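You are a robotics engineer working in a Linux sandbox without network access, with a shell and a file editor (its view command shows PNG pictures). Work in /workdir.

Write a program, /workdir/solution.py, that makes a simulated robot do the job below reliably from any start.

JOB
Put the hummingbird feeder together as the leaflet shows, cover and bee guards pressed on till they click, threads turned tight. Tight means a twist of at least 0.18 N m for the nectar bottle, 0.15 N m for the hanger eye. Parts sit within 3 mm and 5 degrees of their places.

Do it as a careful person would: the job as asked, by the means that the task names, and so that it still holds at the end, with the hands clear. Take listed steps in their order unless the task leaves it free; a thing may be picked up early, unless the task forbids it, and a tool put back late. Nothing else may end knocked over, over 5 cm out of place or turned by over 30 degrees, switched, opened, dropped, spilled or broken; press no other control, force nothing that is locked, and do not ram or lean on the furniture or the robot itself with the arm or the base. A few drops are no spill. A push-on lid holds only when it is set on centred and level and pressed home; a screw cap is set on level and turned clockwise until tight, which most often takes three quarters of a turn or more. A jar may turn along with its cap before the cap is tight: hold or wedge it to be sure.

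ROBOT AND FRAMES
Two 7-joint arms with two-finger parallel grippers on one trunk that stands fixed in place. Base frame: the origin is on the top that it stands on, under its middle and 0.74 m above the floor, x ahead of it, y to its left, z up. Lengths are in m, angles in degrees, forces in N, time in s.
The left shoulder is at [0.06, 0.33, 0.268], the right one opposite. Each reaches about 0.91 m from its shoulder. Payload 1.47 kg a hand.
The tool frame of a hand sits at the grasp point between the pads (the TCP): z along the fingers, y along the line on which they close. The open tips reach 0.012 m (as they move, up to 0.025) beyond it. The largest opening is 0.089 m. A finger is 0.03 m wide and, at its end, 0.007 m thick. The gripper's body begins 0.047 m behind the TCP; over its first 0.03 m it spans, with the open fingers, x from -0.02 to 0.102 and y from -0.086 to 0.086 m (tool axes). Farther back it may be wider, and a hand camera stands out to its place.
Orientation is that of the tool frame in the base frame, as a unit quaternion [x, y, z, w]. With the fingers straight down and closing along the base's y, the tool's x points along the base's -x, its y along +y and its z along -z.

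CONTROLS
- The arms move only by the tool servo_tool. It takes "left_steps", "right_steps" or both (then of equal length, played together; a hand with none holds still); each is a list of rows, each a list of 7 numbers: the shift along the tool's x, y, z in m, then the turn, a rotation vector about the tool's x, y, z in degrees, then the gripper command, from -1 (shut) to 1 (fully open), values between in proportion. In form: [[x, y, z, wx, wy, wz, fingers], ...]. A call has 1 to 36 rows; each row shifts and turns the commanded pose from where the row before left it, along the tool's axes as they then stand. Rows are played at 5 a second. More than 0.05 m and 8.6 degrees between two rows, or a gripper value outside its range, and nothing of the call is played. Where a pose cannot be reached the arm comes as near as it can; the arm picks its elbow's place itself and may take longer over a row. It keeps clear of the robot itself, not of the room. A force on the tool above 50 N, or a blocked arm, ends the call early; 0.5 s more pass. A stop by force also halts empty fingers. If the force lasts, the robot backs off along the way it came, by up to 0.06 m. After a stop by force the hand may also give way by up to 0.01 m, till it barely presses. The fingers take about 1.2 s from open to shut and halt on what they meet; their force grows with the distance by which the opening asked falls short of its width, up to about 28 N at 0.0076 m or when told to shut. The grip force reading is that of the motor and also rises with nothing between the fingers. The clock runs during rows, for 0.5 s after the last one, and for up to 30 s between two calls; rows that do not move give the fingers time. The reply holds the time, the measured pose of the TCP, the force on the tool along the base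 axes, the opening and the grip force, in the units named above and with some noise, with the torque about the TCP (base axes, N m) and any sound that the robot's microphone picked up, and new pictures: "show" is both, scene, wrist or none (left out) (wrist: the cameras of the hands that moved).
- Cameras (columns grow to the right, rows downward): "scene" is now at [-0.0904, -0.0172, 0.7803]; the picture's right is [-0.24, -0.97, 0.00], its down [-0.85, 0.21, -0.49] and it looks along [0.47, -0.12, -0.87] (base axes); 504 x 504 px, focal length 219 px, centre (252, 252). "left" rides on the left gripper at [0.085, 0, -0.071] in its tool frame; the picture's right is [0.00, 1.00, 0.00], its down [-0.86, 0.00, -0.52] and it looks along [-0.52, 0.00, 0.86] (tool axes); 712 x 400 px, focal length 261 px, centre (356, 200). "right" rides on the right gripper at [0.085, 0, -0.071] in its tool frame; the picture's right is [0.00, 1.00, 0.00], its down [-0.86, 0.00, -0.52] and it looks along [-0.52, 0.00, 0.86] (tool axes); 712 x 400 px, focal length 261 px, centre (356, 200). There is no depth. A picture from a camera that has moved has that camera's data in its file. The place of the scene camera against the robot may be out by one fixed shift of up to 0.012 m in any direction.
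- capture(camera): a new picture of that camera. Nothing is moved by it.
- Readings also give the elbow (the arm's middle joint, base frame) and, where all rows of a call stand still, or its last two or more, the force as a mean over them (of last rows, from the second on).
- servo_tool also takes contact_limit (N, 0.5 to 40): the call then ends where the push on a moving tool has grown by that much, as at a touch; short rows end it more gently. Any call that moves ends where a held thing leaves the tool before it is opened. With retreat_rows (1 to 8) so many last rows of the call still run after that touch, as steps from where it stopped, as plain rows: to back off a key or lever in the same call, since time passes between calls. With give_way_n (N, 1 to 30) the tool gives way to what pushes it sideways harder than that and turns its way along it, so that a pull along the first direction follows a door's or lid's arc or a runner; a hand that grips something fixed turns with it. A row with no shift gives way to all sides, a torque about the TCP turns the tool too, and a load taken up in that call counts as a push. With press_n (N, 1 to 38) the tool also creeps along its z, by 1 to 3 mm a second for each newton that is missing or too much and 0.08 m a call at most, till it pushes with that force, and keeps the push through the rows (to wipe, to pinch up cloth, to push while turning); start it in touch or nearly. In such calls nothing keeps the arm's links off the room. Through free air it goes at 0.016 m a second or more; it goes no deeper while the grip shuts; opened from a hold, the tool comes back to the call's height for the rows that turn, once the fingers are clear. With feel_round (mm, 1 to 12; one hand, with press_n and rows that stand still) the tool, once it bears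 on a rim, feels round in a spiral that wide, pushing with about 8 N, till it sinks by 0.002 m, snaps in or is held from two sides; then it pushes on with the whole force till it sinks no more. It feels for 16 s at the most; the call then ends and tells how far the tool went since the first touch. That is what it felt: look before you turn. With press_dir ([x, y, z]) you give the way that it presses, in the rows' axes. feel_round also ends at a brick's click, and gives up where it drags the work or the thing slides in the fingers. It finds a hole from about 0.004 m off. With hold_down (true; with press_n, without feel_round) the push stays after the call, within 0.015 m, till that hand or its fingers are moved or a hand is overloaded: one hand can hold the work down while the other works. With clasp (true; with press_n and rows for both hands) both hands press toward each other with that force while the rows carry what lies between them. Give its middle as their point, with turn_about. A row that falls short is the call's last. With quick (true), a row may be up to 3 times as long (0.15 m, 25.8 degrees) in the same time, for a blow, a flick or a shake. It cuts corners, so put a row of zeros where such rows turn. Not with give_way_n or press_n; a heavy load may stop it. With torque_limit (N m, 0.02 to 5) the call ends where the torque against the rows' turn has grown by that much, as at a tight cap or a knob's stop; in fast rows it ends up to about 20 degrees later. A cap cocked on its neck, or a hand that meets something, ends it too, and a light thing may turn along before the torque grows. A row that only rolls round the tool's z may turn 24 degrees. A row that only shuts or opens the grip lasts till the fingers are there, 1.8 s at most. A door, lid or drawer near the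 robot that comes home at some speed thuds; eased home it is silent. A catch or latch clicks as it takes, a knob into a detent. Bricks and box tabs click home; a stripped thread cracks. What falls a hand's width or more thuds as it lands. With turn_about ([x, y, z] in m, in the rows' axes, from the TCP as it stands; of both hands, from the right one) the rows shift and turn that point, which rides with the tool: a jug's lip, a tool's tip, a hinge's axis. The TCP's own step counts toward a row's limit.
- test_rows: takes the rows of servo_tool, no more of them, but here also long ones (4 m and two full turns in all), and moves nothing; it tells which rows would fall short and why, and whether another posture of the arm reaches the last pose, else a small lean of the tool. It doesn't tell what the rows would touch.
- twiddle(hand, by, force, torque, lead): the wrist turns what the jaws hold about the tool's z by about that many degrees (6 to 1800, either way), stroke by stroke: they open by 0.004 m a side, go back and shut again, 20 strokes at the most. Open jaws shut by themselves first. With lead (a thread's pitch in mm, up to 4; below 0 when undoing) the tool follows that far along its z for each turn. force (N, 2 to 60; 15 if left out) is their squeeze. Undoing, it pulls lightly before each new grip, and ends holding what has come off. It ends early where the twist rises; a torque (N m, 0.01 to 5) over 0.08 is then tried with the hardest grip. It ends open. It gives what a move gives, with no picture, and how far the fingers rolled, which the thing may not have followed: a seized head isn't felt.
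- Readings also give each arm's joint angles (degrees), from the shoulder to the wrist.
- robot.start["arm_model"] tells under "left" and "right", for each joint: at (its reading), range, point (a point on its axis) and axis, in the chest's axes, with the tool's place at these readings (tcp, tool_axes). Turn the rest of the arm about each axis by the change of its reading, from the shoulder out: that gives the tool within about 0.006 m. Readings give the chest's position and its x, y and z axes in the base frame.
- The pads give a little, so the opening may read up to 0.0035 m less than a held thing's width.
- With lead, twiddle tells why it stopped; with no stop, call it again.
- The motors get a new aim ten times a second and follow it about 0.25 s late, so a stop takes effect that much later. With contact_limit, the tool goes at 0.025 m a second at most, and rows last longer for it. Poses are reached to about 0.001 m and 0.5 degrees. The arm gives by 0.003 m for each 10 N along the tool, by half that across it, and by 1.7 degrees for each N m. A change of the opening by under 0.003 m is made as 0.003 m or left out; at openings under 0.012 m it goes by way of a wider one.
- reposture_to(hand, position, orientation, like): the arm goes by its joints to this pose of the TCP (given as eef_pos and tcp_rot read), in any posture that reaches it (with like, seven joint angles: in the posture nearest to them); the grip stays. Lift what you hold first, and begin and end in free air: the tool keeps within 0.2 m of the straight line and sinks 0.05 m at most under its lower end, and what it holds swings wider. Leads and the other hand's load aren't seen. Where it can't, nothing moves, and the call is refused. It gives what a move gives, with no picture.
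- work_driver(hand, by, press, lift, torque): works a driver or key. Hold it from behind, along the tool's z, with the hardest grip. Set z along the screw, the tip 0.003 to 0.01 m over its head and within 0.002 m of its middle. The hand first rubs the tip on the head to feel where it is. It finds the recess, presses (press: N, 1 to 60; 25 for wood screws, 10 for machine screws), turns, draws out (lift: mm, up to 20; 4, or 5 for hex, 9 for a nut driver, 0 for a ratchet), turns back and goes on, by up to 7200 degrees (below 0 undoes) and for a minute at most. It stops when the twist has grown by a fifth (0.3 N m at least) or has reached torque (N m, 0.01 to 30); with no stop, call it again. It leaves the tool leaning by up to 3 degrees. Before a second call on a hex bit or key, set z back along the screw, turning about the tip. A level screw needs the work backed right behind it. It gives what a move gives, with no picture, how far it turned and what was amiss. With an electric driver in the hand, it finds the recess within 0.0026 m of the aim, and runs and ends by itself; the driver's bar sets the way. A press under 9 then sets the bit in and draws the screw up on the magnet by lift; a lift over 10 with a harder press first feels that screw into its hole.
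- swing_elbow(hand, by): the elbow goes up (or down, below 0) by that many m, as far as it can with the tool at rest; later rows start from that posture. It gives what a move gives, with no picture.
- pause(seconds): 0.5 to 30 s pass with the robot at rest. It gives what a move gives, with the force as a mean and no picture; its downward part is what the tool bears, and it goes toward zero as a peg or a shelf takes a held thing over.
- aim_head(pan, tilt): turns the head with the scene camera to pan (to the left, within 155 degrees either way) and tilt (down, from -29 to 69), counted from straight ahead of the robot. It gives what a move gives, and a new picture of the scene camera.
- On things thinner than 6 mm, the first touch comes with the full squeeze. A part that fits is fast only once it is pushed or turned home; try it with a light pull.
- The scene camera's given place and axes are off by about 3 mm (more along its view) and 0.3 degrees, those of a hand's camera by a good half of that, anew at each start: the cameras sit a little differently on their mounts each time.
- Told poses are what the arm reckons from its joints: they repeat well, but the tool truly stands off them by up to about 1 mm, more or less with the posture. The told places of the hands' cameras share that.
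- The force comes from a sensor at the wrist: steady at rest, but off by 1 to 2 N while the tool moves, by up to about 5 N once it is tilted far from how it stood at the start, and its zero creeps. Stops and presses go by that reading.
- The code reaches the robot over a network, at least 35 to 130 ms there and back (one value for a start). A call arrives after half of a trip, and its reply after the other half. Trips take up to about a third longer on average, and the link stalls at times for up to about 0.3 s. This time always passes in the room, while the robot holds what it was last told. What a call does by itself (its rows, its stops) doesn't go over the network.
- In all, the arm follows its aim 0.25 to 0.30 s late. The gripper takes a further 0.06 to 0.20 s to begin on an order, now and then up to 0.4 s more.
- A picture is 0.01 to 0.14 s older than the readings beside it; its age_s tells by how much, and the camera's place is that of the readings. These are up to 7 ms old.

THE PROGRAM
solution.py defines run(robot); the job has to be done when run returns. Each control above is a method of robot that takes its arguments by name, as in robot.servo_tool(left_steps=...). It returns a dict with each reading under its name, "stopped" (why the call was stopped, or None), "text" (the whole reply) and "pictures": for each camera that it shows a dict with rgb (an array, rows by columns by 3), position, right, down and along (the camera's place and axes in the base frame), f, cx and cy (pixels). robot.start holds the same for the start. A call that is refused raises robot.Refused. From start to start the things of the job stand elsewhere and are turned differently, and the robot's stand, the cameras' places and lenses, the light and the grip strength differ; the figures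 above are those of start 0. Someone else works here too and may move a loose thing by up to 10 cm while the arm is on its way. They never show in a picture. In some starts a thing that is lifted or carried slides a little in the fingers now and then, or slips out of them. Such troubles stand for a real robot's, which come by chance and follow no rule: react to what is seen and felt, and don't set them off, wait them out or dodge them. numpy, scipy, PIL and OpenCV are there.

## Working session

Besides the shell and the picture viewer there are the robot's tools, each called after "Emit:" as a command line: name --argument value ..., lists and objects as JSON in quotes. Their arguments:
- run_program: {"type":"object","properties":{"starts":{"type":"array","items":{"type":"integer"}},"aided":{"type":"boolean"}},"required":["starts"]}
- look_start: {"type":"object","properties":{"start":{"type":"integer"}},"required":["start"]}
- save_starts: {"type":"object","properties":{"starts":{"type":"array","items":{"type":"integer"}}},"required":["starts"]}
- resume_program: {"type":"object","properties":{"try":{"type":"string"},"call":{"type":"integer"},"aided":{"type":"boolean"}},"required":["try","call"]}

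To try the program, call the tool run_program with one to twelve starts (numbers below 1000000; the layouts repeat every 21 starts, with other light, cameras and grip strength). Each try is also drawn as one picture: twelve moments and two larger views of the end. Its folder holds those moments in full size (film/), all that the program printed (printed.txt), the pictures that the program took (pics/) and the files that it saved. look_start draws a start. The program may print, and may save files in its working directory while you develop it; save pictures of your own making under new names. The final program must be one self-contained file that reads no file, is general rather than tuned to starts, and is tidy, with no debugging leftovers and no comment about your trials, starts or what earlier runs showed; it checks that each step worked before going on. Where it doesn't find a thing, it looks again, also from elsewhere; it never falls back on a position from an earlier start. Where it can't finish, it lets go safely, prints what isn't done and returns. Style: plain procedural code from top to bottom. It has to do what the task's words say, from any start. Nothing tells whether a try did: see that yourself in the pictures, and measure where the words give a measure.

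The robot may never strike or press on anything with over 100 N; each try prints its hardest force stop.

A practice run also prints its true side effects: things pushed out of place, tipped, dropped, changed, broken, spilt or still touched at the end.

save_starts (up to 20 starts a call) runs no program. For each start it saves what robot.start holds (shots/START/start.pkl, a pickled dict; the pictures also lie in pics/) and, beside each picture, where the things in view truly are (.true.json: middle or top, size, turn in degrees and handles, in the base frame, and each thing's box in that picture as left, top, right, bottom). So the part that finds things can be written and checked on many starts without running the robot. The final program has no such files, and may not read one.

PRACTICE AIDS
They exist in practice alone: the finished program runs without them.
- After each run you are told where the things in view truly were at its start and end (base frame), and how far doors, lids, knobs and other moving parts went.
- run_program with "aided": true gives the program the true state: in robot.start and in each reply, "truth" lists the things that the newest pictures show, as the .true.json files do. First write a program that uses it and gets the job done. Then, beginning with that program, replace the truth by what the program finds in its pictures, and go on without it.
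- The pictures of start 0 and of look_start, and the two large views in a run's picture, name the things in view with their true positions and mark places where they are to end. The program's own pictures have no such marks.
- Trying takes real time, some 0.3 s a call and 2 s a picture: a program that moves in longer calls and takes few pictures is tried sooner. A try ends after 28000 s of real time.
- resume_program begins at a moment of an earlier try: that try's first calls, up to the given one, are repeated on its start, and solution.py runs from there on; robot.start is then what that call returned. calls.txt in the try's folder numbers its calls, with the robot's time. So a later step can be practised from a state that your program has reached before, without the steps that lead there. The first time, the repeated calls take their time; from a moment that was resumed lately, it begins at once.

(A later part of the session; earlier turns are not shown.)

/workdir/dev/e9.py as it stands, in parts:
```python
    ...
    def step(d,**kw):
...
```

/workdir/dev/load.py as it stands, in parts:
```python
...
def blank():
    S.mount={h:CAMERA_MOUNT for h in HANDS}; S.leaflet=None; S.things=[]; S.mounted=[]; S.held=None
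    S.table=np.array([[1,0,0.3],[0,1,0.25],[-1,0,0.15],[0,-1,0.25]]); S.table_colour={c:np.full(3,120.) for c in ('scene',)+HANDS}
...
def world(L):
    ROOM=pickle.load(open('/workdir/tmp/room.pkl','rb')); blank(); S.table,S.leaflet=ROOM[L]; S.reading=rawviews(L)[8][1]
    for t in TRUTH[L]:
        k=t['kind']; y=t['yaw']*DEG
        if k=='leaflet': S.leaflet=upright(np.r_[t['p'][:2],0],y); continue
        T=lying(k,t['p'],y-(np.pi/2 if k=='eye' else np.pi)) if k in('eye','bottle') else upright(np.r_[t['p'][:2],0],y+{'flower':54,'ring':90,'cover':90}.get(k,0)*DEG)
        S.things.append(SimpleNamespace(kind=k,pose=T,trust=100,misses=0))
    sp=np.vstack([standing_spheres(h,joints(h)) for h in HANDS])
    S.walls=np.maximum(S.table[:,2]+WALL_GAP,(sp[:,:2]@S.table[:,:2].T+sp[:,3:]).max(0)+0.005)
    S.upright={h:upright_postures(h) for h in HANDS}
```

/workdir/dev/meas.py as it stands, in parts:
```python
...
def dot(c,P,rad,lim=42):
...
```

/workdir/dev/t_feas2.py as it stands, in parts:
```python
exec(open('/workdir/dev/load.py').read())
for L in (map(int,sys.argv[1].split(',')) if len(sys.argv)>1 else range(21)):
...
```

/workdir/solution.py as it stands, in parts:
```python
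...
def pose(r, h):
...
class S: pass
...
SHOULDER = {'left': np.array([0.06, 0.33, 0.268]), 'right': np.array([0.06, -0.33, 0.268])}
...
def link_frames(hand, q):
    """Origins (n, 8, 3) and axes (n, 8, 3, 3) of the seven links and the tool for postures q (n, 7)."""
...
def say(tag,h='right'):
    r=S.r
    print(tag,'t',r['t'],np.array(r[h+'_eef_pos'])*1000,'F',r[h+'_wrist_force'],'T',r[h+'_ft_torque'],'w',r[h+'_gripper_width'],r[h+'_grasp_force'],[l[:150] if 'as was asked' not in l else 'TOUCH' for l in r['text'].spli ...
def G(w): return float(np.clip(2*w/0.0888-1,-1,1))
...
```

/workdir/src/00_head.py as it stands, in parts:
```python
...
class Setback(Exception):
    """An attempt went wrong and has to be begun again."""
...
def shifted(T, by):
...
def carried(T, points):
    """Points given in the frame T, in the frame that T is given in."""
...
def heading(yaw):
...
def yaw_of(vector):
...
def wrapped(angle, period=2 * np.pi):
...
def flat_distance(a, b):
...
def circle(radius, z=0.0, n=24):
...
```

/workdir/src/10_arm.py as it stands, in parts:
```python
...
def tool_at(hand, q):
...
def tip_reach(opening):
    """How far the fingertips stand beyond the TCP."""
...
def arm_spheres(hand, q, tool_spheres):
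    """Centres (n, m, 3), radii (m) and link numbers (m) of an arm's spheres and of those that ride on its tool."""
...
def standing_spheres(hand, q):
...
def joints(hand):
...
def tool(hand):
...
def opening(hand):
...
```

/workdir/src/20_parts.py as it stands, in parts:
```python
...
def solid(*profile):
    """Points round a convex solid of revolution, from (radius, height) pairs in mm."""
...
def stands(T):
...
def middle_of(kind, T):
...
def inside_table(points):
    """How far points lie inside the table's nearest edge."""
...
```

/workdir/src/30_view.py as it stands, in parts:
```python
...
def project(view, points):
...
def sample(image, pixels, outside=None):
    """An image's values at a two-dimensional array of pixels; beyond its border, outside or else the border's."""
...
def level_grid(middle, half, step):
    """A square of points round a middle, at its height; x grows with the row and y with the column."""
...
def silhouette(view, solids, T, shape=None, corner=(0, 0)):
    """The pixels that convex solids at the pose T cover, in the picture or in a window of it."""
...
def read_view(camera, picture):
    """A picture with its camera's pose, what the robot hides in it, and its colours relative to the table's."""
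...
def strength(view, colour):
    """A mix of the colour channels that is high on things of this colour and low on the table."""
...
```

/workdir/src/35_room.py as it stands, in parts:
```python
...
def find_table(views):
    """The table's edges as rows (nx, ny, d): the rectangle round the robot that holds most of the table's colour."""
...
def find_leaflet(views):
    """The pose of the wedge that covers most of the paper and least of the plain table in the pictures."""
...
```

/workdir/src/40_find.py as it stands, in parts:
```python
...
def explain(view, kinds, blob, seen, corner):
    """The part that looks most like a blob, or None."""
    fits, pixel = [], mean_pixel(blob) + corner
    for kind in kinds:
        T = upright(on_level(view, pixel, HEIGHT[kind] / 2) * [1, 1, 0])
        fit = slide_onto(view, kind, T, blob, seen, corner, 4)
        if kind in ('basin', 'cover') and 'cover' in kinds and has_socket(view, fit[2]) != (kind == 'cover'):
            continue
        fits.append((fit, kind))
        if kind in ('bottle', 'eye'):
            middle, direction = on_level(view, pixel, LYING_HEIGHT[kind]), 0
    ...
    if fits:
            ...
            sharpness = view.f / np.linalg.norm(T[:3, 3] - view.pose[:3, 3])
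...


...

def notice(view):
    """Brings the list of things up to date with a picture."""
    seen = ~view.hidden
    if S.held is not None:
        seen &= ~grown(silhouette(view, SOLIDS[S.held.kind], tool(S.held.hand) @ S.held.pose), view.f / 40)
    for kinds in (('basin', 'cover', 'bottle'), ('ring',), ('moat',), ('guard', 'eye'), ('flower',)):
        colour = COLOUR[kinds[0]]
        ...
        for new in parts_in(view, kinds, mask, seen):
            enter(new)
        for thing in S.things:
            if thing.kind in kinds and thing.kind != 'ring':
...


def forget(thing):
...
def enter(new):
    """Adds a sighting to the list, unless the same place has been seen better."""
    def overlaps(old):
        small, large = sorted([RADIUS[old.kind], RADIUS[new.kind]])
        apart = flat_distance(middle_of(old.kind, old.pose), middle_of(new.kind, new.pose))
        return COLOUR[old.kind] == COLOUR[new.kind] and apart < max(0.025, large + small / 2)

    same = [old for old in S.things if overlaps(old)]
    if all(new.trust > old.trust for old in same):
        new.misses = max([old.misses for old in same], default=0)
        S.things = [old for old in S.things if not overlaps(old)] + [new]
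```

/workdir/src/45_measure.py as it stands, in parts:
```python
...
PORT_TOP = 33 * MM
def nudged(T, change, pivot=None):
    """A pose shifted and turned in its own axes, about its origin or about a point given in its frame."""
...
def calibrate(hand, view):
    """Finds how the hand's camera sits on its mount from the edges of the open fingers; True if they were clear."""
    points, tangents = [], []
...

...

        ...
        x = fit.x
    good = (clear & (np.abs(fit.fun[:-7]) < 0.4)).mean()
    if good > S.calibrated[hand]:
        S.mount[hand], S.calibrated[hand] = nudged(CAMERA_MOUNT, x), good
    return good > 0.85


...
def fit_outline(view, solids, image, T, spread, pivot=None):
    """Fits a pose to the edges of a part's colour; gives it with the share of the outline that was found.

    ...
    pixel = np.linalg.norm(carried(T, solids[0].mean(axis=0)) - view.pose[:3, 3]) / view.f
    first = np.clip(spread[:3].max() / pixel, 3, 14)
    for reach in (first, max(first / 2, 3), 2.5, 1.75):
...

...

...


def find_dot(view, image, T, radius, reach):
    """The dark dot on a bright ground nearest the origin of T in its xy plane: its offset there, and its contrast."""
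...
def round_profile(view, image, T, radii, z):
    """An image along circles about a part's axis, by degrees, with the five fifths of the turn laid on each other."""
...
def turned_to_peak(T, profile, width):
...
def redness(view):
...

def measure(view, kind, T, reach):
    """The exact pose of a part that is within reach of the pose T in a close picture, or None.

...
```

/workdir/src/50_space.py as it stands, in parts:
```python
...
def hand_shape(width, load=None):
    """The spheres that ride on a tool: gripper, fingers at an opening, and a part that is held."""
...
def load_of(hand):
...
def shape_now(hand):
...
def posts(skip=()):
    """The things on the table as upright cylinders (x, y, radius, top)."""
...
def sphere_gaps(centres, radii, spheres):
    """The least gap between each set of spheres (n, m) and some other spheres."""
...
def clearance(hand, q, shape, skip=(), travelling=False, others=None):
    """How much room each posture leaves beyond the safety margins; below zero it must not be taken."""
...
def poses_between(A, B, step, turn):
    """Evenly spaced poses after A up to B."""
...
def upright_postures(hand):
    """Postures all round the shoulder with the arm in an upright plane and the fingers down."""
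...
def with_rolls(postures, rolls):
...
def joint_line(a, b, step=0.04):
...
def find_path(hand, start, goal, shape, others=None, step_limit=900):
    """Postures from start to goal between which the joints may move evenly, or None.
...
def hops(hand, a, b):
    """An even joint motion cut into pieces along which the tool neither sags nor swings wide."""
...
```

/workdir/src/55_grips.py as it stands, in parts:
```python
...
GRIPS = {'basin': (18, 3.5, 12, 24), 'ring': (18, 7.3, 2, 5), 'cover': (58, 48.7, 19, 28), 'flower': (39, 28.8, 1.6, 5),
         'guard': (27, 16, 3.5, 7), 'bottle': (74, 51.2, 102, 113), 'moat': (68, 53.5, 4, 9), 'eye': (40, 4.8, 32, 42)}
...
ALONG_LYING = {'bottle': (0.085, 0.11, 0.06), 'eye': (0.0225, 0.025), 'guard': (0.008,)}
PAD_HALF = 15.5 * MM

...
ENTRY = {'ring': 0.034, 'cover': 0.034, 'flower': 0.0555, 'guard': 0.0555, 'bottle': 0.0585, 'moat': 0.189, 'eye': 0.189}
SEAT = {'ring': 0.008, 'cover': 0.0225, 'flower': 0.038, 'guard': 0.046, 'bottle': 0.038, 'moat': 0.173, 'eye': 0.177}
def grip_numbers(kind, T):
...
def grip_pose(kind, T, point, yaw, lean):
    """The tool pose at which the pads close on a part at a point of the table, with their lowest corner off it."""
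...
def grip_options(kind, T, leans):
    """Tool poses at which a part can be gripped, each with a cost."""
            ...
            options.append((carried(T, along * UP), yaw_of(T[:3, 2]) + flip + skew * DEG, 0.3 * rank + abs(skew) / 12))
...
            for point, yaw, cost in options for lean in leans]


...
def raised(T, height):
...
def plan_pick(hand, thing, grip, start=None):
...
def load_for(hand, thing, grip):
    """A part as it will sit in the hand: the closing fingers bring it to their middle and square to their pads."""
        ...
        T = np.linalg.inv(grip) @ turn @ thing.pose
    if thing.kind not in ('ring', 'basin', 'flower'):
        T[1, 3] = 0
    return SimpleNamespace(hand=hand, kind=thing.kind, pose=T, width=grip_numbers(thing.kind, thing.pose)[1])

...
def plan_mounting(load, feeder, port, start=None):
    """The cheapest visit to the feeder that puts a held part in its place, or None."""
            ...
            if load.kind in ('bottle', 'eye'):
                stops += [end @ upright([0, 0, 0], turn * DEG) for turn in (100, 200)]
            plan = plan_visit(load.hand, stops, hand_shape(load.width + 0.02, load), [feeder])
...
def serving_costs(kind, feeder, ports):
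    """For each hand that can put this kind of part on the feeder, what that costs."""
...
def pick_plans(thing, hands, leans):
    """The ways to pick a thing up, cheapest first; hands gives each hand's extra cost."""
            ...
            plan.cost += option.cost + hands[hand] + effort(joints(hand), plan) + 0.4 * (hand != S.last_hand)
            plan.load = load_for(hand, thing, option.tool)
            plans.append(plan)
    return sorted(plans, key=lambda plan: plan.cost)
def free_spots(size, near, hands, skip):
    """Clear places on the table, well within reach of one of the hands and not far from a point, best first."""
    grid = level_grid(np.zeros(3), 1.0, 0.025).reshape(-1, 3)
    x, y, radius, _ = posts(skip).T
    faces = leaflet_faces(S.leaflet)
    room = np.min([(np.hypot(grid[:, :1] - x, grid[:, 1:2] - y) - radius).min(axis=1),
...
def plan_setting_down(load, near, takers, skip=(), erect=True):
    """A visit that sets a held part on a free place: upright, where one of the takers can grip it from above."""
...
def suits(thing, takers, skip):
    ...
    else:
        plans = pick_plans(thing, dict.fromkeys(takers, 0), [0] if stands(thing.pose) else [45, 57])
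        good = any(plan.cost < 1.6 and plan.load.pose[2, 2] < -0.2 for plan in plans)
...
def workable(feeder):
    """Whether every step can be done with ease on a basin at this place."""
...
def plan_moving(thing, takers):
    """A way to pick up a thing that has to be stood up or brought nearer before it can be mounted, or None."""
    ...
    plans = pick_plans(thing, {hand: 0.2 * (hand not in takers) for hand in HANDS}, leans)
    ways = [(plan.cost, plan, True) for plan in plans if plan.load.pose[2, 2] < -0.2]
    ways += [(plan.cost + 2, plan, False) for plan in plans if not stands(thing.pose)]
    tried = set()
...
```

```bash
cd /workdir; python - <<'E'
s=open('src/55_grips.py').read()
s=s.replace("PAD_HALF = ","ERECTING_LEANS = {'bottle': (45, 30, 57, -33, 15), 'eye': (57, 66, -33), 'guard': (57, -33)}\nPAD_HALF = ")
s=s.replace("[0] if stands(thing.pose) else [45, 57])","[0] if stands(thing.pose) else ERECTING_LEANS[thing.kind])")
s=s.replace("    ways = [(plan.cost, plan, True) for plan in plans if plan.load.pose[2, 2] < -0.2]\n","    ways = [(plan.cost + 3 * max(plan.load.pose[2, 2] + 0.7, 0), plan, True) for plan in plans\n            if plan.load.pose[2, 2] < -0.2]\n")
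s=s.replace("plan.cost + 2, plan, False","plan.cost + 2 + S.shifts, plan, False")
s=s.replace("            plan.load = load_for(hand, thing, option.tool)\n","            plan.load, plan.lean = load_for(hand, thing, option.tool), option.lean\n")
s=s.replace('''    return [SimpleNamespace(tool=grip_pose(kind, T, point, yaw, lean * DEG), cost=cost + abs(lean - best) / 50)
''','''    return [SimpleNamespace(tool=grip_pose(kind, T, point, yaw, lean * DEG), lean=lean, cost=cost + abs(lean - best) / 50)
''')
s=s.replace('''    if thing.kind not in ('ring', 'basin', 'flower'):
        T[1, 3] = 0
''','''    if thing.kind == 'flower':
        T[1, 3] = -1.1 * MM * np.sign(np.cos(5 * np.arctan2(T[1, 1], T[1, 0])))
    elif thing.kind not in ('ring', 'basin'):
        T[1, 3] = 0
''')
s=s.replace("for turn in (100, 200)]","for turn in (110, 215)]")
s=s.replace('''    grid = level_grid(np.zeros(3), 1.0, 0.025).reshape(-1, 3)
    x, y, radius, _ = posts(skip).T
''','''    grid = S.cells
    x, y, radius, _ = np.vstack([posts(skip), np.pad(grid[~S.seen], ((0, 0), (0, 1)))]).T
''')
open('src/55_grips.py','w').write(s)

s=open('src/40_find.py').read()
s=s.replace("return SimpleNamespace(kind=kind, pose=T, trust=overlap ** 2 * share ** 3 * sharpness, misses=0)","return SimpleNamespace(kind=kind, pose=T, trust=overlap ** 2 * share ** 3 * sharpness, misses=0)")
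s=s.replace('''    """Brings the list of things up to date with a picture."""
    seen = ~view.hidden
''','''    """Brings the list of things up to date with a picture, and notes in it what it shows."""
    seen, view.sightings = ~view.hidden, []
''')
s=s.replace('''    for kinds in (('basin',''','''    view.cells = in_plain_sight(view, S.cells) & (sample(seen, project(view, S.cells)[None], 0)[0] > 0.9)
    S.seen |= view.cells
    for kinds in (('basin',''')
s=s.replace("            enter(new)\n","            view.sightings.append(new)\n            enter(new)\n")
s=s.replace('''def notice(view):''','''def in_plain_sight(view, points):
    """Which points of the table a camera looks down on steeply enough, and from near enough."""
    to = points - view.pose[:3, 3]
    distance = np.linalg.norm(to, axis=-1)
    inside = (np.abs(project(view, points) / view.centre - 1) < 0.93).all(axis=-1)
    return inside & (-to[..., 2] > 0.55 * distance) & (distance < view.f / 215)


def notice(view):''')
s=s.replace('''    def overlaps(old):
        small, large = sorted([RADIUS[old.kind], RADIUS[new.kind]])
        apart = flat_distance(middle_of(old.kind, old.pose), middle_of(new.kind, new.pose))
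        return COLOUR[old.kind] == COLOUR[new.kind] and apart < max(0.025, large + small / 2)

    same = [old for old in S.things if overlaps(old)]
    if all(new.trust > old.trust for old in same):
''','''    def apart(old):
        return flat_distance(middle_of(old.kind, old.pose), middle_of(new.kind, new.pose))

    def overlaps(old):
        small, large = sorted([RADIUS[old.kind], RADIUS[new.kind]])
        return COLOUR[old.kind] == COLOUR[new.kind] and apart(old) < max(0.025, large + small / 2)

    same = [old for old in S.things if overlaps(old)]
    if all(new.trust > old.trust or (new.kind == old.kind and apart(old) > 0.01 + 3 / new.trust) for old in same):
''')
s=s.replace('"""Adds a sighting to the list, unless the same place has been seen better."""','"""Adds a sighting to the list, unless the thing has been seen better and has not moved since."""')
open('src/40_find.py','w').write(s)

s=open('src/45_measure.py').read()
s=s.replace('''    good = (clear & (np.abs(fit.fun[:-7]) < 0.4)).mean()
    if good > S.calibrated[hand]:
        S.mount[hand], S.calibrated[hand] = nudged(CAMERA_MOUNT, x), good
    return good > 0.85
''','''    S.mountings[hand].append(np.r_[(clear & (np.abs(fit.fun[:-7]) < 0.4)).mean(), x])
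    best = np.array(sorted(S.mountings[hand], key=lambda found: -found[0])[:7])
    S.mount[hand] = nudged(CAMERA_MOUNT, np.median(best[best[:, 0] > best[0, 0] - 0.1, 1:], axis=0))
''').replace('''from the edges of the open fingers; True if they were clear."""''','''from the edges of the wide open fingers."""''')
s=s.replace("first = np.clip(spread[:3].max() / pixel, 3, 14)","first = np.clip(max(spread[:3].max(), 0.04 * spread[3:].max()) / pixel, 3, 14)")
i=s.index("def measure(view")
s=s[:i]+'''def shows(view, kind, T):
    """The share of a part's outline, at this pose, that the picture fills with the part's colour."""
    area = silhouette(view, SOLIDS[kind], T)
    if kind == 'ring':
        area &= ~silhouette(view, RING_HOLE, T)
    least = {'red': 0.1, 'green': 0.04, 'yellow': 0.12, 'white': 0.6}[COLOUR[kind]]
    return (strength(view, COLOUR[kind])[area] > least).sum() / max(area.sum(), 1)


def measure(view, kind, T, reach):
    """The exact pose of a part that is within reach of the pose T in a close picture, and how well it fits.

    The x axis of a ring runs along a spoke, of a cover through a port, of a flower along a petal, and of an
    eye across its loop."""
    image = strength(view, COLOUR[kind])
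    if kind == 'flower':
        offset, contrast = find_dot(view, image, T @ pose(8 * MM * UP), 5.1 * MM, reach)
        T = T @ pose(offset)
        return turned_to_peak(T, round_profile(view, image, T, (0.013, 0.014), 8 * MM), 7), contrast
    spread = [reach, reach, 0, 0, 0, 0] if stands(T) else [reach, 0, reach, 0, 0.2, 0]
    solids = SOLIDS[kind][:1] if kind == 'eye' and stands(T) else SOLIDS[kind]
    T, share = fit_outline(view, solids, image, T, spread, HEIGHT[kind] / 2 * UP)
    if kind == 'guard':
        offset, contrast = find_dot(view, image, T @ pose(14 * MM * UP), 1.3 * MM, 2.5 * MM)
        return T @ pose(offset), share * (contrast > 0.15)
    if kind == 'ring':
        T = turned_to_peak(T, round_profile(view, image, T, (0.072, 0.075, 0.078), 5 * MM), 1.5)
    if kind == 'cover':
        T = turned_to_peak(T, -round_profile(view, redness(view), T, (0.045, 0.046, 0.047), PORT_TOP), 1)
    if kind == 'eye' and stands(T):
        loop = np.array([[np.cos(a), 0, np.sin(a)] for a in np.linspace(0, np.pi, 19)]) * 0.0123 + 0.0395 * UP
        turns = [T @ upright([0, 0, 0], turn * DEG) for turn in range(-90, 90, 5)]
        brass = np.minimum(image, 0.3)
        T = max(turns, key=lambda P: sample(brass, project(view, carried(P, loop[None]))).sum())
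    return T, share


def measure_load(view, load):
    """Where a held part really is in the tool's frame, and how well that fits the picture."""
    image, T = strength(view, COLOUR[load.kind]), view.tool @ load.pose
    if load.kind in ('flower', 'guard'):
        radius = 5.1 * MM if load.kind == 'flower' else 1.3 * MM
        offset, contrast = find_dot(view, image, T @ pose(HEIGHT[load.kind] * UP), radius, 4 * MM)
        return load.pose @ pose(offset), contrast
    solids, pads = [carried(load.pose, s) for s in SOLIDS[load.kind]], (tip_reach(load.width) - 0.005) * UP
    hangs = load.kind in ('ring', 'basin')
    fits = [fit_outline(view, solids, image, nudged(view.tool, np.r_[0, 0, 0, sag * DEG, 0, 0], pads),
                        [0.002, 0.001, 0.002, 0.1 * hangs, 0.08, 0.02 * hangs], pads)
            for sag in ((0, -6, 6, -12, 12, -18, 18) if hangs else (0,))]
    T, share = max(fits, key=lambda fit: fit[1])
    return np.linalg.inv(view.tool) @ T @ load.pose, share


def port_pose(feeder, port, z):
    return feeder @ upright(PORT_CIRCLE * heading(port * FIFTH) + z * UP, port * FIFTH)


def read_ports(view, T, focus):
    """The feeder's pose from the dots on its ports and guards, with what sits on the ports noted; None if unclear."""
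    flowers = sum(kind == 'flower' for kind, _ in S.mounted)
    profile = -round_profile(view, redness(view), T, (0.045, 0.046, 0.047), 0.0555 if flowers < 2 else 0.05)
    for start in (T, turned_to_peak(T, profile, 1 if flowers < 2 else 5)):
        dots = {}
        for port in range(5):
            top = port_pose(start, port, 0.0575)
            is_guard = np.median(sample(strength(view, 'yellow'), project(view, carried(top, circle(0.004)[None])))) > 0.2
            top = port_pose(start, port, 0.0598 if is_guard else 0.0555)
            offset, contrast = (find_dot(view, strength(view, 'yellow'), top, 1.3 * MM, 3.5 * MM) if is_guard
                                else find_dot(view, redness(view), top, 1.8 * MM, 3.5 * MM))
            if contrast > 0.17 and (np.abs(project(view, top[:3, 3]) / view.centre - 1) < 0.96).all():
                dots[port] = carried(top, offset)
            S.log('dot', port, is_guard, offset[:2] / MM, contrast)  # dev
        weights = np.array([[2 if port == focus else 1] for port in dots])

        def moved(x):
            return start @ upright([x[0], x[1], 0], x[2])

        def misfit(x):
            gaps = [(port_pose(moved(x), port, 0)[:2, 3] - dot[:2]) / MM for port, dot in dots.items()]
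            return np.r_[(np.array(gaps) * weights).ravel(), x[:2] / MM / 8]

        if len(dots) > 1:
            fit = least_squares(misfit, np.zeros(3), loss='soft_l1', f_scale=0.5, x_scale=[MM, MM, DEG])
            gaps = np.linalg.norm(fit.fun[:-2].reshape(-1, 2) / weights, axis=1)
            S.log('dots fit', fit.x / [MM, MM, DEG], gaps)  # dev
            if (gaps < 0.9).sum() >= min(3, len(dots)):
                return moved(fit.x)
    return None


def measure_feeder(view, T, kind, port):
    """The feeder's exact pose, taken from the features that matter for mounting this kind of part, or None."""
    mounted = [name for name, _ in S.mounted]
    if 'bottle' in mounted:
        stud = solid((4, 177 if 'moat' in mounted else 173), (4, 188.5), (3.5, 189))
        image = view.rgb @ np.float32([1, 0, -1] if 'moat' in mounted else [0, 1, -1])
        T, share = fit_outline(view, [stud], image, T, [0.006, 0.006, 0, 0, 0, 0])
        S.log('stud share', share)  # dev
        return T if share > 0.4 else None
    solids = ([solid((65, 22.5), (65, 35.5), (63, 37.5))] if 'cover' in mounted else
              [solid((60.5, 20), (60, 32.5), (58.5, 34))] if 'ring' in mounted else SOLIDS['basin'])
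    T, share = fit_outline(view, solids, strength(view, 'red'), T, [0.006, 0.006, 0, 0, 0, 0])
    S.log('feeder outline', T[:2, 3] / MM, share)  # dev
    if share < 0.25:
        return None
    if kind == 'cover' and 'cover' not in mounted:
        return turned_to_peak(T, round_profile(view, strength(view, 'green'), T, (0.072, 0.075, 0.078), 0.013), 1.5)
    return read_ports(view, T, port) if 'cover' in mounted and kind != 'bottle' else T


'''
open('src/45_measure.py','w').write(s)
s=open('dev/load.py').read()
s=s.replace("S.leaflet=None; S.things=[]","S.log=lambda *a: None; S.shifts=0; S.mountings={h:[] for h in HANDS}; S.cells=level_grid(np.zeros(3),1.2,0.025).reshape(-1,3); S.seen=np.zeros(len(S.cells),bool); S.leaflet=None; S.things=[]")
s=s.replace("    S.upright={h","    S.cells=S.cells[inside_table(S.cells)>0.01]; S.seen=np.ones(len(S.cells),bool)\n    S.upright={h")
open('dev/load.py','w').write(s)
E
cat > src/60_move.py <<'E'
# ---------------------------------------------------------------- moving and looking

def command(name, **arguments):
    S.reading = getattr(S.robot, name)(**arguments)
    S.clicks += 'snap' in S.reading['text'] or 'click' in S.reading['text']
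    return S.reading['stopped']


def check_hold(hand):
    load = load_of(hand)
    if load is not None and opening(hand) < max(load.width - 0.005, 0.4 * load.width):
        S.held = None
        raise Setback(f'the {load.kind} slipped out of the fingers')


def move(hand, goal=None, width=None, step=0.04, turn=8 * DEG, rest=0, **options):
    """Takes the tool straight to a pose and rests for some rows; gives the reason if it was stopped."""
    if width is not None:
        S.fingers[hand] = float(np.clip(2 * width / WIDE_OPEN - 1, -1, 1))
    way = [S.aim[hand]] + ([] if goal is None else poses_between(S.aim[hand], goal, step, turn))
    steps = [np.linalg.inv(A) @ B for A, B in zip(way, way[1:])] + [np.eye(4)] * rest
    rows = [np.r_[D[:3, 3], Rotation.from_matrix(D[:3, :3]).as_rotvec() / DEG, S.fingers[hand]].round(7).tolist()
            for D in steps]
    stopped = None
    while rows and not stopped:
        stopped, rows = command('servo_tool', **{hand + '_steps': rows[:36]}, **options), rows[36:]
    astray = stopped or 'press_n' in options or np.linalg.norm((tool(hand) - way[-1])[:3, 3]) > 0.004
    S.aim[hand] = tool(hand) if astray else way[-1]
    check_hold(hand)
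    return stopped


def go(hand, goal, **options):
    """A move through free air."""
    stopped = move(hand, goal, **options)
    if stopped or np.linalg.norm((tool(hand) - goal)[:3, 3]) > 0.004:
        raise Setback(f'the {hand} arm did not get through: {stopped}')


def set_fingers(hand, width):
    move(hand, width=width, rest=1)


def press(hand, force, rows):
    return move(hand, rest=rows, press_n=force)


def is_at(hand, T, distance, angle):
    D = np.linalg.inv(tool(hand)) @ T
    return np.linalg.norm(D[:3, 3]) < distance and Rotation.from_matrix(D[:3, :3]).magnitude() < angle


def follow(hand, path):
    for a, b in zip(path, path[1:]):
        for q in hops(hand, a, b) if np.abs(b - a).max() > 0.5 * DEG else []:
            T = tool_at(hand, q)
            try:
                stopped = command('reposture_to', hand=hand, position=T[:3, 3].tolist(), like=(q / DEG).tolist(),
                                  orientation=Rotation.from_matrix(T[:3, :3]).as_quat().tolist())
                S.aim[hand] = tool(hand) if stopped else T
                check_hold(hand)
            except S.robot.Refused as refusal:
                S.log('REFUSED', refusal, joints(hand) / DEG, q / DEG)  # dev
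                stopped = None
                for between in joint_line(joints(hand), q, 0.35)[1:]:
                    go(hand, tool_at(hand, between))
            if stopped or np.abs(elbow_of(hand, joints(hand)) - elbow_of(hand, q)).max() > 0.04:
                raise Setback(f'the {hand} arm did not reach its posture: {stopped}')


def elbow_of(hand, q):
    return link_frames(hand, q)[0][0, 3]


def make_room(hand, postures):
    """Takes the other arm out of the way of these postures."""
    other = OTHER[hand]
    centres, radii, _ = arm_spheres(hand, postures, hand_shape(WIDE_OPEN, load_of(hand)))
    swept = np.column_stack([centres.reshape(-1, 3), np.tile(radii, len(centres))])
    swept = swept[np.unique(np.round(swept / 0.03), axis=0, return_index=True)[1]]

    def gap(q):
        centres, radii, link = arm_spheres(other, q, shape_now(other))
        return sphere_gaps(centres[:, link > 0], radii[link > 0], swept)[0]

    now = joints(other)
    if gap(now) > 0.035:
        return
    parks = with_rolls(S.upright[other], [np.clip(now[6], -2.4, 2.4), 0])
    reach = link_frames(other, parks)[0][:, 7] - SHOULDER[other] * [1, 1, 0]
    parks = parks[(reach[:, 2] > 0.25) & (flat_distance(reach, 0) < 0.4)]
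    parks = parks[clearance(other, parks, shape_now(other), travelling=True) > 0.005]
    parks = parks[np.argsort(np.abs(parks - now).sum(axis=1))]
    gaps = np.array([gap(q) for q in parks])
    for q in [*parks[gaps > 0.12][:3], *parks[gaps > 0.04][:5]]:
        path = find_path(other, now, q, shape_now(other), standing_spheres(hand, joints(hand)))
        if path:
            follow(other, path)
            return
    raise Setback(f'the {other} arm cannot make room')


def travel(hand, postures):
    """Brings an arm to the first of some postures, with the other arm clear of them all."""
    path = find_path(hand, joints(hand), postures[0], shape_now(hand))
    if path is None:
        raise Setback(f'no free way for the {hand} arm')
    make_room(hand, np.vstack([joint_line(a, b, 0.1) for a, b in zip(path, path[1:])] + [postures]))
    follow(hand, path)
    S.last_hand = hand


def rise_clear(hand):
    """Lifts a hand straight up until it may travel."""
    for _ in range(5):
        if clearance(hand, joints(hand), shape_now(hand), travelling=True)[0] > -0.005 or tool(hand)[2, 3] > 0.33:
            return
        move(hand, shifted(S.aim[hand], 0.04 * UP), step=0.02)


def hand_view(hand):
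    move(hand, rest=1)
    picture = S.robot.capture(camera=hand)['pictures'][hand]
    if opening(hand) > WIDE_OPEN - 0.4 * MM and len(S.mountings[hand]) < 12:
        calibrate(hand, read_view(hand, picture))
    return read_view(hand, picture)


def scene_view(pan):
    command('aim_head', pan=float(pan), tilt=60)
    return read_view('scene', S.reading['pictures']['scene'])


def look(hand):
    view = hand_view(hand)
    notice(view)
    return view


def survey():
    """Finds the table, the leaflet and the parts in sight, from the head and from both hands held high."""
    taken = [(camera, S.reading, picture) for camera, picture in S.reading['pictures'].items()]

    def take(camera, pan=0):
        if camera == 'scene':
            command('aim_head', pan=pan, tilt=60)
            taken.append((camera, S.reading, S.reading['pictures'][camera]))
        else:
            taken.append((camera, S.reading, S.robot.capture(camera=camera)['pictures'][camera]))

    def views():
        latest, S.leaflet = S.reading, S.leaflet
        found = []
        for camera, S.reading, picture in taken:
            found.append(read_view(camera, picture))
        S.reading = latest
        return found

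    extent = [standing_spheres(hand, joints(hand)) for hand in HANDS]
    for pan in (110, -110, 0):
        take('scene', pan)
    S.table = find_table([view for view in views() if view.camera == 'scene'])
    for hand in HANDS:
        move(hand, raised(S.aim[hand], min(0.41, S.aim[hand][2, 3] + 0.17)), WIDE_OPEN, rest=1)
        take(hand)
    take('scene')
    extent = np.vstack(extent + [standing_spheres(hand, joints(hand)) for hand in HANDS])
    S.walls = np.maximum(S.table[:, 2] + WALL_GAP, (extent[:, :2] @ S.table[:, :2].T + extent[:, 3:]).max(axis=0) + 0.005)
    S.cells = level_grid(np.zeros(3), 1.2, 0.025).reshape(-1, 3)
    S.cells = S.cells[inside_table(S.cells) > 0.01]
    S.seen = np.zeros(len(S.cells), bool)
    S.leaflet = find_leaflet(views())
    for hand in HANDS:
        places = link_frames(hand, S.upright[hand])[0][:, 7]
        high = S.upright[hand][(places[:, 2] > 0.4) & (flat_distance(places, SHOULDER[hand]) < 0.4)]
        nearest = high[np.linalg.norm(link_frames(hand, high)[0][:, 7] - tool(hand)[:3, 3], axis=1).argmin()]
        for q in with_rolls(nearest[None], np.sign(joints(hand)[6]) * np.array([130, 20, -90]) * DEG):
            way = joint_line(joints(hand), q)
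            others = standing_spheres(OTHER[hand], joints(OTHER[hand]))
            room = clearance(hand, way, shape_now(hand), travelling=True, others=others)
            if room.min() > min(room[0], 0) - 0.003:
                follow(hand, [way[0], q])
                move(hand, rest=1)
                take(hand)
    take('scene')
    S.leaflet = None
    S.leaflet = find_leaflet(views())
    for view in views():
        if view.camera in HANDS:
            calibrate(view.camera, view)
    for view in views():
        notice(view)


def known(kind):
    return [thing for thing in S.things if thing.kind == kind]


def search(kind):
    """Looks over the table from more and more places until a part of this kind turns up."""
    wanted = np.where(S.seen, 1., 4.)
    for pan in (0, 110, -110):
        view = scene_view(pan)
        notice(view)
        wanted[view.cells] *= 0.3
        if known(kind):
            return
    posts_of_view = []
    for hand in HANDS:
        postures = with_rolls(S.upright[hand], np.array([-140, -50, 50, 140]) * DEG)
        postures = postures[link_frames(hand, postures)[0][:, 7, 2] > 0.25]
        for q in postures[clearance(hand, postures, hand_shape(WIDE_OPEN), travelling=True) > 0.01]:
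            camera = SimpleNamespace(pose=tool_at(hand, q) @ CAMERA_MOUNT, f=261, centre=np.array([356, 200]))
            posts_of_view.append((hand, q, in_plain_sight(camera, S.cells)))
    for _ in range(14):
        hand, q, cells = max(posts_of_view, key=lambda post: (post[2] @ wanted) / (
            3 + np.abs(post[1] - joints(post[0])).max() + 99 * (load_of(post[0]) is not None)))
        wanted[cells] *= 0.4
        try:
            set_fingers(hand, WIDE_OPEN)
            travel(hand, q[None])
        except Setback:
            continue
        for view in (look(hand), scene_view(0)):
            notice(view)
            wanted[view.cells] *= 0.3
        if known(kind):
            return
    raise Setback(f'the {kind} is nowhere to be seen')


def find(kind):
    """The likeliest thing of a kind on the table."""
    if not known(kind):
        search(kind)
    return max(known(kind), key=lambda thing: min(thing.trust, 150) / (1 + 3 * thing.misses))


E
cat > src/70_work.py <<'E'
# ---------------------------------------------------------------- picking up and setting down

def replace(thing, T):
    """Puts a measured pose in the list of things."""
    exact = SimpleNamespace(kind=thing.kind, pose=T, trust=9999, misses=thing.misses)
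    forget(thing)
    enter(exact)
    return exact


def examine(view, thing):
    """A thing as a close picture shows it, at its place or near there."""
    kind, middle = thing.kind, middle_of(thing.kind, thing.pose)
    near = sorted((flat_distance(middle_of(kind, new.pose), middle), k) for k, new in enumerate(view.sightings)
                  if new.kind == kind)
    starts = [thing.pose] + [view.sightings[k].pose for apart, k in near[:1] if apart < 0.13]
    fits = [measure(view, kind, T, 0.006) for T in starts]
    S.log('examine', kind, [(T[:2, 3] / MM, fit, shows(view, kind, T)) for T, fit in fits])  # dev
    T, fit = max(fits, key=lambda found: found[1] * (shows(view, kind, found[0]) > 0.3))
    if fit > 0.25 and shows(view, kind, T) > 0.3:
        return replace(thing, T)
    thing.misses += 1
    if thing.misses > 1 or not near or near[0][0] > 0.03:
        forget(thing)
    raise Setback(f'the {kind} is not where it was')


def pick_up(thing, plan):
    hand, kind, grip = plan.hand, thing.kind, plan.stops[2]
    set_fingers(hand, WIDE_OPEN)
    travel(hand, plan.postures)
    for looks_left in (3, 2, 1, 0):
        thing = examine(look(hand), thing)
        grip = min((option.tool for option in grip_options(kind, thing.pose, [plan.lean])),
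                   key=lambda T: np.abs((T - grip) * [1, 1, 1, 5]).sum())
        here = plan_pick(hand, thing, grip, joints(hand))
        if here is None:
            raise Setback(f'the {kind} needs another grip')
        make_room(hand, here.postures)
        _, looking, over, _, lifted = here.stops
        if is_at(hand, looking, 0.012, 20 * DEG) or not looks_left:
            break
        go(hand, looking)
    approach, width = grip_numbers(kind, thing.pose)[:2]
    thing.misses += 1
    go(hand, over, width=approach, rest=1)
    blocked = move(hand, grip, step=0.004, contact_limit=5)
    if blocked and tool(hand)[2, 3] > grip[2, 3] + 0.002:
        thing.trust = 0
        raise Setback(f'the fingers came down on something at the {kind}')
    set_fingers(hand, 0)
    S.check('gripped', thing)  # dev
    if abs(opening(hand) - width) > 0.0035:
        missed, thing.trust = opening(hand), 0
        set_fingers(hand, approach)
        raise Setback(f'the grip on the {kind} is {missed / MM:.0f} mm wide')
    S.held = load_for(hand, thing, tool(hand))
    S.held.misses = thing.misses
    forget(thing)
    go(hand, shifted(S.aim[hand], 0.012 * UP), step=0.006)
    go(hand, lifted, step=0.025)
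    if kind in ('ring', 'basin'):
        examine_load(look(hand))


def examine_load(view):
    """Notes how the held part hangs; gives whether it still sits as it was gripped."""
    load = S.held
    found, fit = measure_load(view, load)
    shift = (found - load.pose)[:3, 3]
    S.log('load', load.kind, shift / MM, Rotation.from_matrix(found[:3, :3] @ load.pose[:3, :3].T).as_rotvec() / DEG, fit)  # dev
    S.check('load', load)  # dev
    if load.kind in ('ring', 'basin'):
        if fit > 0.3:
            load.pose = found
        return True
    if load.kind in ('flower', 'guard') and fit > 0.15 and np.linalg.norm(shift) < 1.5 * MM:
        load.pose = shifted(load.pose, shift * [0, 1, 0])
    return True


def release(hand, opened):
    S.held = None
    set_fingers(hand, opened)


def set_down(takers, erect):
    """Sets the held part on a free place of the table."""
    load, hand = S.held, S.held.hand
    plan = plan_setting_down(load, tool(hand)[:3, 3], takers, erect=erect)
    if plan is None:
        raise Setback(f'no place to set the {load.kind} down')
    travel(hand, plan.postures)
    examine_load(look(hand))
    end = plan.place @ np.linalg.inv(load.pose)
    go(hand, shifted(end, 0.02 * UP), step=0.025)
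    if not move(hand, shifted(end, 0.003 * UP), step=0.002, contact_limit=3):
        move(hand, shifted(end, -0.008 * UP), step=0.001, contact_limit=3)
    release(hand, load.width + 0.018)
    enter(SimpleNamespace(kind=load.kind, pose=plan.place, trust=2000, misses=0))
    S.check('set down', load)  # dev
    go(hand, shifted(S.aim[hand], 0.12 * UP), step=0.025)


def shift(thing, takers):
    """Stands a thing up, or brings it to where one of the takers can grip it from above."""
    plan = plan_moving(thing, takers)
    if plan is None:
        thing.misses += 1
        raise Setback(f'the {thing.kind} is out of reach')
    pick_up(thing, plan)
    S.shifts += 1
    set_down(takers, plan.erect)


def fetch(kind, ports):
    """Gets a part into a hand that can mount it, gripped from above."""
    for _ in range(5):
        feeder = find('basin')
        takers = serving_costs(kind, feeder, ports)
        if not takers:
            raise Setback(f'the feeder is out of reach for the {kind}')
        thing = find(kind)
        for plan in pick_plans(thing, takers, [0])[:8] if stands(thing.pose) else []:
            if any(plan_mounting(plan.load, feeder, port) for port in ports):
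                pick_up(thing, plan)
                return
        shift(thing, takers)
    raise Setback(f'the {kind} cannot be gripped from above')


# ---------------------------------------------------------------- mounting

FEEL_OFFSETS = np.vstack([np.zeros(3), circle(1, 0, 6)[[0, 3, 1, 4, 2, 5]], circle(1.9, 0, 10)])
FEEL_STEP = {'ring': 2.5, 'cover': 2, 'flower': 1.1, 'guard': 1.1, 'bottle': 1.3, 'moat': 1.1, 'eye': 1.5}
CLICK_FORCE = {'cover': (28, 37), 'guard': (20, 28)}
TIGHT = {'bottle': 0.18, 'eye': 0.15}


def examine_feeder(view, kind, port=None):
    """The feeder as a close picture shows it."""
    feeder = find('basin')
    yaw, sightings = S.feeder_yaw, [new.pose for new in view.sightings if new.kind == 'basin']
    for T in [feeder.pose] + sightings:
        T = measure_feeder(view, upright(T[:3, 3], yaw), kind, port)
        if T is not None:
            S.feeder_yaw = yaw_of(T[:3, 0])
            for other in known('basin'):
                forget(other)
            S.check('feeder', T)  # dev
            return replace(feeder, T)
    feeder.misses, feeder.trust = feeder.misses + 1, 0
    return None


def free_ports(kind):
    if kind not in ('flower', 'guard'):
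        return [0]
    taken = [round(yaw_of(T[:3, 3]) / FIFTH) % 5 for name, T in S.mounted if name == kind]
    return [port for port in range(5) if port not in taken]


def bring_to_feeder():
    """Carries the held part to the feeder and measures its place there; gives the feeder and the part's seat."""
    load, hand = S.held, S.held.hand
    for _ in range(4):
        before = find('basin')
        before.pose = upright(before.pose[:3, 3], S.feeder_yaw)
        plans = {port: plan_mounting(load, before, port, joints(hand)) for port in free_ports(load.kind)}
        plans = {port: plan for port, plan in plans.items() if plan}
        if not plans:
            raise Setback(f'the {load.kind} cannot be mounted with this grip')
        port = min(plans, key=lambda k: plans[k].cost)
        travel(hand, plans[port].postures)
        view = look(hand)
        if not examine_load(view):
            raise Setback(f'the {load.kind} slid in the fingers')
        feeder = examine_feeder(view, load.kind, port)
        if feeder is None:
            notice(scene_view(yaw_of(before.pose[:3, 3]) / DEG * 0.8))
            continue
        change = feeder.pose @ np.linalg.inv(before.pose)
        if flat_distance(feeder.pose[:3, 3], before.pose[:3, 3]) < 0.012 and abs(yaw_of(change[:3, 0])) < 8 * DEG:
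            return feeder, change @ plans[port].seat
    raise Setback('the feeder cannot be made out')


def underside(hand):
    """The height of the held part's underside."""
    return (tool(hand) @ S.held.pose)[2, 3]


def insert(hand, kind, seat):
    """Lowers the held part over or into its mate, feeling round for the way in where it is stopped."""
    end, entry = seat @ np.linalg.inv(S.held.pose), ENTRY[kind] - SEAT[kind]
    over = shifted(end, (entry + 0.025) * UP)
    go(hand, raised(S.aim[hand], over[2, 3]))
    go(hand, raised(over, S.aim[hand][2, 3] - 0.03), step=0.025)
    for offset in FEEL_OFFSETS * FEEL_STEP[kind] * MM:
        T = shifted(end, end[:3, :3] @ offset * [1, 1, 0])
        move(hand, shifted(T, (entry + 0.0025) * UP), step=0.004, rest=1, contact_limit=4)
        S.check('hover', seat)  # dev
        if move(hand, shifted(T, (entry - 0.006) * UP), step=0.0006, contact_limit=2.5):
            S.log('touch at', underside(hand) / MM)  # dev
            press(hand, 5, 5)
            S.log('pressed to', underside(hand) / MM)  # dev
        if underside(hand) < ENTRY[kind] - 0.0045:
            return
        press(hand, 1, 2)
        move(hand, shifted(S.aim[hand], 0.004 * UP), step=0.004)
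    raise Setback(f'the {kind} does not go on')


def lower_home(hand, kind):
    """Lets a part that has gone in slide down as far as it goes lightly."""
    left = underside(hand) - SEAT[kind]
    if not move(hand, shifted(S.aim[hand], -(left + 0.002) * UP), step=0.001, contact_limit=3) or left > 0.002:
        press(hand, 4, 4)
    S.log('home at', underside(hand) / MM)  # dev


def click_home(hand, kind, clicks):
    for force in CLICK_FORCE[kind]:
        if S.clicks == clicks:
            press(hand, force, 7)
            S.log('click?', force, S.clicks - clicks, underside(hand) / MM, S.reading[hand + '_wrist_force'])  # dev
    return S.clicks > clicks


def twist(hand):
    return S.reading[hand + '_ft_torque'][2]


def roll(hand, angle, **options):
    return move(hand, S.aim[hand] @ upright([0, 0, 0], angle * DEG), **options)


def screw_tight(hand, kind, idle):
    """Turns the held part down its thread in half turns, pressing so that the feeder does not turn along."""
    load, start = S.held, tool(hand)
    for _ in range(12):
        stopped = roll(hand, 90, turn=12 * DEG, press_n=8, torque_limit=0.08)
        stopped = stopped or roll(hand, 90, turn=12 * DEG, press_n=8, torque_limit=0.08)
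        S.log('stroke', stopped, underside(hand) / MM, twist(hand) - idle, joints(hand) / DEG)  # dev
        if stopped:
            break
        press(hand, 1, 2)
        release(hand, GRIPS[kind][0] * MM)
        back = pose(S.aim[hand][:3, 3], start[:3, :3])
        roll(hand, -90, turn=22 * DEG)
        go(hand, back, turn=22 * DEG)
        set_fingers(hand, 0)
        S.held = load
        check_hold(hand)
    reached = 0
    for force in (25,) * 7 + (36,) * 5:
        roll(hand, 3, rest=3, press_n=force)
        reached = max(reached, twist(hand) - idle)
        S.log('tighten', force, twist(hand) - idle, underside(hand) / MM)  # dev
        if reached > 1.5 * TIGHT[kind]:
            break
    return reached > 1.15 * TIGHT[kind]


def put_on():
    """Mounts the held part, lets go of it and checks in a picture that it is in its place."""
    hand, kind, width = S.held.hand, S.held.kind, S.held.width
    feeder, seat = bring_to_feeder()
    clicks, idle = S.clicks, twist(hand)
    insert(hand, kind, seat)
    lower_home(hand, kind)
    if kind in CLICK_FORCE:
        done = click_home(hand, kind, clicks)
    elif kind in TIGHT:
        done = screw_tight(hand, kind, idle)
    else:
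        done = underside(hand) < SEAT[kind] + 0.003
    press(hand, 1, 4)
    if not done:
        raise Setback(f'the {kind} did not go home')
    release(hand, width + (0.008 if kind in ('guard', 'cover', 'ring') else 0.012))
    S.mounted.append((kind, np.linalg.inv(feeder.pose) @ seat))
    go(hand, shifted(S.aim[hand], 0.06 * UP), step=0.02)
    S.check('mounted', kind)  # dev
    if kind == 'ring':
        S.feeder_yaw = yaw_of(seat[:3, 0])
    view = look(hand)
    S.log('shows', kind, shows(view, kind, seat))  # dev


# ---------------------------------------------------------------- the job

ORDER = ['ring', 'cover'] + ['flower'] * 5 + ['guard'] * 5 + ['bottle', 'moat', 'eye']


def recover():
    """After a setback: lifts the hands clear and puts down what is held."""
    for hand in HANDS:
        rise_clear(hand)
    if S.held is not None:
        set_down([S.held.hand], S.held.pose[2, 2] < -0.2)


def persist(step, tries=10):
    """Does a step, beginning it again after each setback; gives whether it was done."""
    for attempt in range(tries):
        try:
            if attempt:
                recover()
            step()
            return True
        except (Setback, S.robot.Refused) as trouble:
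            print(f'Setback: {trouble}.')
    return False


def place_basin():
    basin = find('basin')
    if not workable(basin) and plan_moving(basin, HANDS):
        shift(basin, HANDS)


def mount(kind):
    fetch(kind, free_ports(kind))
    put_on()


def run(robot):
    vars(S).update(
        robot=robot, reading=robot.start, clicks=0, shifts=0, last_hand='right', feeder_yaw=0.0,
        things=[], mounted=[], held=None, leaflet=None, fingers=dict.fromkeys(HANDS, 1.0),
        table=np.array([[1, 0, 0.3], [0, 1, 0.25], [-1, 0, 0.15], [0, -1, 0.25]]),
        table_colour=dict.fromkeys(HANDS + ('scene',), np.full(3, 120.)),
        mount=dict.fromkeys(HANDS, CAMERA_MOUNT), mountings={hand: [] for hand in HANDS},
        upright={hand: upright_postures(hand) for hand in HANDS})
    S.aim = {hand: tool(hand) for hand in HANDS}
    if persist(survey, 2):
        persist(place_basin, 4)
        for kind in ORDER:
            S.shifts = 0
            if not persist(lambda: mount(kind)):
                break
    left_over = ORDER[len(S.mounted):]
    print('Not done: ' + ', '.join(left_over) if left_over else 'The feeder is assembled.')
E
cat > dev/harness.py <<'E'


# ================================================================ development harness
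import pickle, copy, time, traceback, os
_SHORT={'feeder basin':'basin','perch ring':'ring','feeder flower':'flower','ant moat':'moat','feeder cover':'cover','bee guard':'guard','nectar bottle':'bottle','hanger eye':'eye','leaflet':'leaflet'}
_LOG=open('log.txt','w'); _SNAP=[]; _TR={'list':[]}; _N={'pic':0,'call':0}
def _fmt(x):
    if isinstance(x,np.ndarray): return np.array2string(x,precision=1 if np.abs(x).max(initial=0)>9 else 2,suppress_small=True,max_line_width=200,separator=',').replace(' ','')
    if isinstance(x,(float,np.floating)): return '%.3g'%x if abs(x)<10 else '%.1f'%x
    if isinstance(x,(list,tuple)): return '('+' '.join(map(_fmt,x))+')'
    return str(x)
def _log(*a):
    print('%6.1f c%d p%d'%(S.reading['t'],_N['call'],_N['pic']),*map(_fmt,a),file=_LOG,flush=True)
def _near(kind,p):
    c=[t for t in _TR['list'] if _SHORT.get(t['name'])==kind]
    return min(c,key=lambda t:np.linalg.norm(np.array(t['centre'])-p)) if c else None
def _check(what,x):
    if what in('gripped',): _log(what,x.kind,'w',opening(S.last_hand)/MM,'tcp',tool(S.last_hand)[:3,3]/MM,'F',S.reading[S.last_hand+'_grasp_force'])
    if what=='load':
        p=middle_of(x.kind,tool(x.hand)@x.pose); t=_near(x.kind,p)
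        if t: _log('   true-believed load (tool axes)',(np.array(t['centre'])-p)@tool(x.hand)[:3,:3]/MM,'tilt',t.get('tilt'))
    if what=='feeder':
        t=_near('basin',x[:3,3]); c=_near('cover',x[:3,3])
        if t: _log('   true-believed feeder',(np.array(t['centre'])-x[:3,3])[:2]/MM, 'cover' ,c and (np.array(c['centre'])-x[:3,3])[:2]/MM, c and wrapped((c['yaw']+90)*DEG-yaw_of(x[:3,0]),FIFTH)/DEG)
    if what=='hover':
        h=S.held.hand; _log('hover err',((tool(h)@S.held.pose)-x)[:2,3]/MM)
S.log=_log; S.check=_check
class _Robot:
    def __init__(self,r): self.r=r; self.start=r.start; self.Refused=r.Refused
    def __getattr__(self,n):
        f=getattr(self.r,n)
        def call(**k):
            _N['call']+=1; out=f(**k)
            if out.get('truth') is not None and out.get('pictures'): _TR['list']=out['truth']
            if out.get('stopped') and 'as was asked' not in out['stopped'] and 'amount asked' not in out['stopped']: _log('STOP',n,out['stopped'])
            for l in out.get('text','').split('\n'):
                if 'heard' in l or 'short' in l: _log('TEXT',l[:200])
            for cam,p in (out.get('pictures') or {}).items():
                _N['pic']+=1; p['_n']=_N['pic']
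                rd={a:b for a,b in (out if 't' in out and 'left_eef_pos' in out else S.reading).items() if a not in('pictures','text','truth')}
                st={a:copy.deepcopy(b) for a,b in vars(S).items() if a not in('robot','log','check','reading','upright','cells')}
                _SNAP.append(dict(n=_N['pic'],call=_N['call'],cam=cam,pic={a:b for a,b in p.items() if a!='rgb'},reading=rd,state=st,truth=out.get('truth')))
            return out
        return call
def _wrap(name,show):
    f=globals()[name]
    def g(*a,**k):
        _log('>',name,*show(*a,**k)); t0=time.process_time()
        try: return f(*a,**k)
        except Setback as e:
            if not getattr(e,'told',0): _log('SETBACK',e); e.told=1
            raise
    globals()[name]=g
_wrap('pick_up',lambda t,p:(t.kind,t.pose[:2,3],p.hand,'lean',p.lean,'cost',p.cost,p.postures[0]/DEG))
_wrap('set_down',lambda t,e:(list(t),e)); _wrap('put_on',lambda:(S.held.kind,S.held.hand)); _wrap('search',lambda k:(k,)); _wrap('mount',lambda k:(k,'=========',[(t.kind[:2],*np.round(t.pose[:2,3]*100).astype(int).tolist()) for t in S.things] if not S.mounted else '')); _wrap('recover',lambda:()); _wrap('shift',lambda t,h:(t.kind,))
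_wrap('follow',lambda h,p:(h,len(p)-1,p[-1]/DEG))
_run=run
def run(robot):
    t0=time.process_time()
    try: _run(_Robot(robot))
    except Exception:
        print(traceback.format_exc()[-1500:]); print(traceback.format_exc(),file=_LOG)
    _log('END cpu',time.process_time()-t0); print('t',S.reading['t'],'calls',_N['call'],'pics',_N['pic'],'cpu %.0f'%(time.process_time()-t0))
    pickle.dump(_SNAP,open('snap.pkl','wb'))
E
cat > src/build.sh <<'E'
#!/bin/bash
cd /workdir
if [ "$1" = dev ]; then cat src/[0-9]*.py dev/harness.py $2 > solution.py; else cat src/[0-9]*.py | grep -v '  # dev$' > solution.py; fi
python -m py_compile solution.py && wc -l solution.py
E
chmod +x src/build.sh; src/build.sh dev
```

```text
1960 solution.py
```

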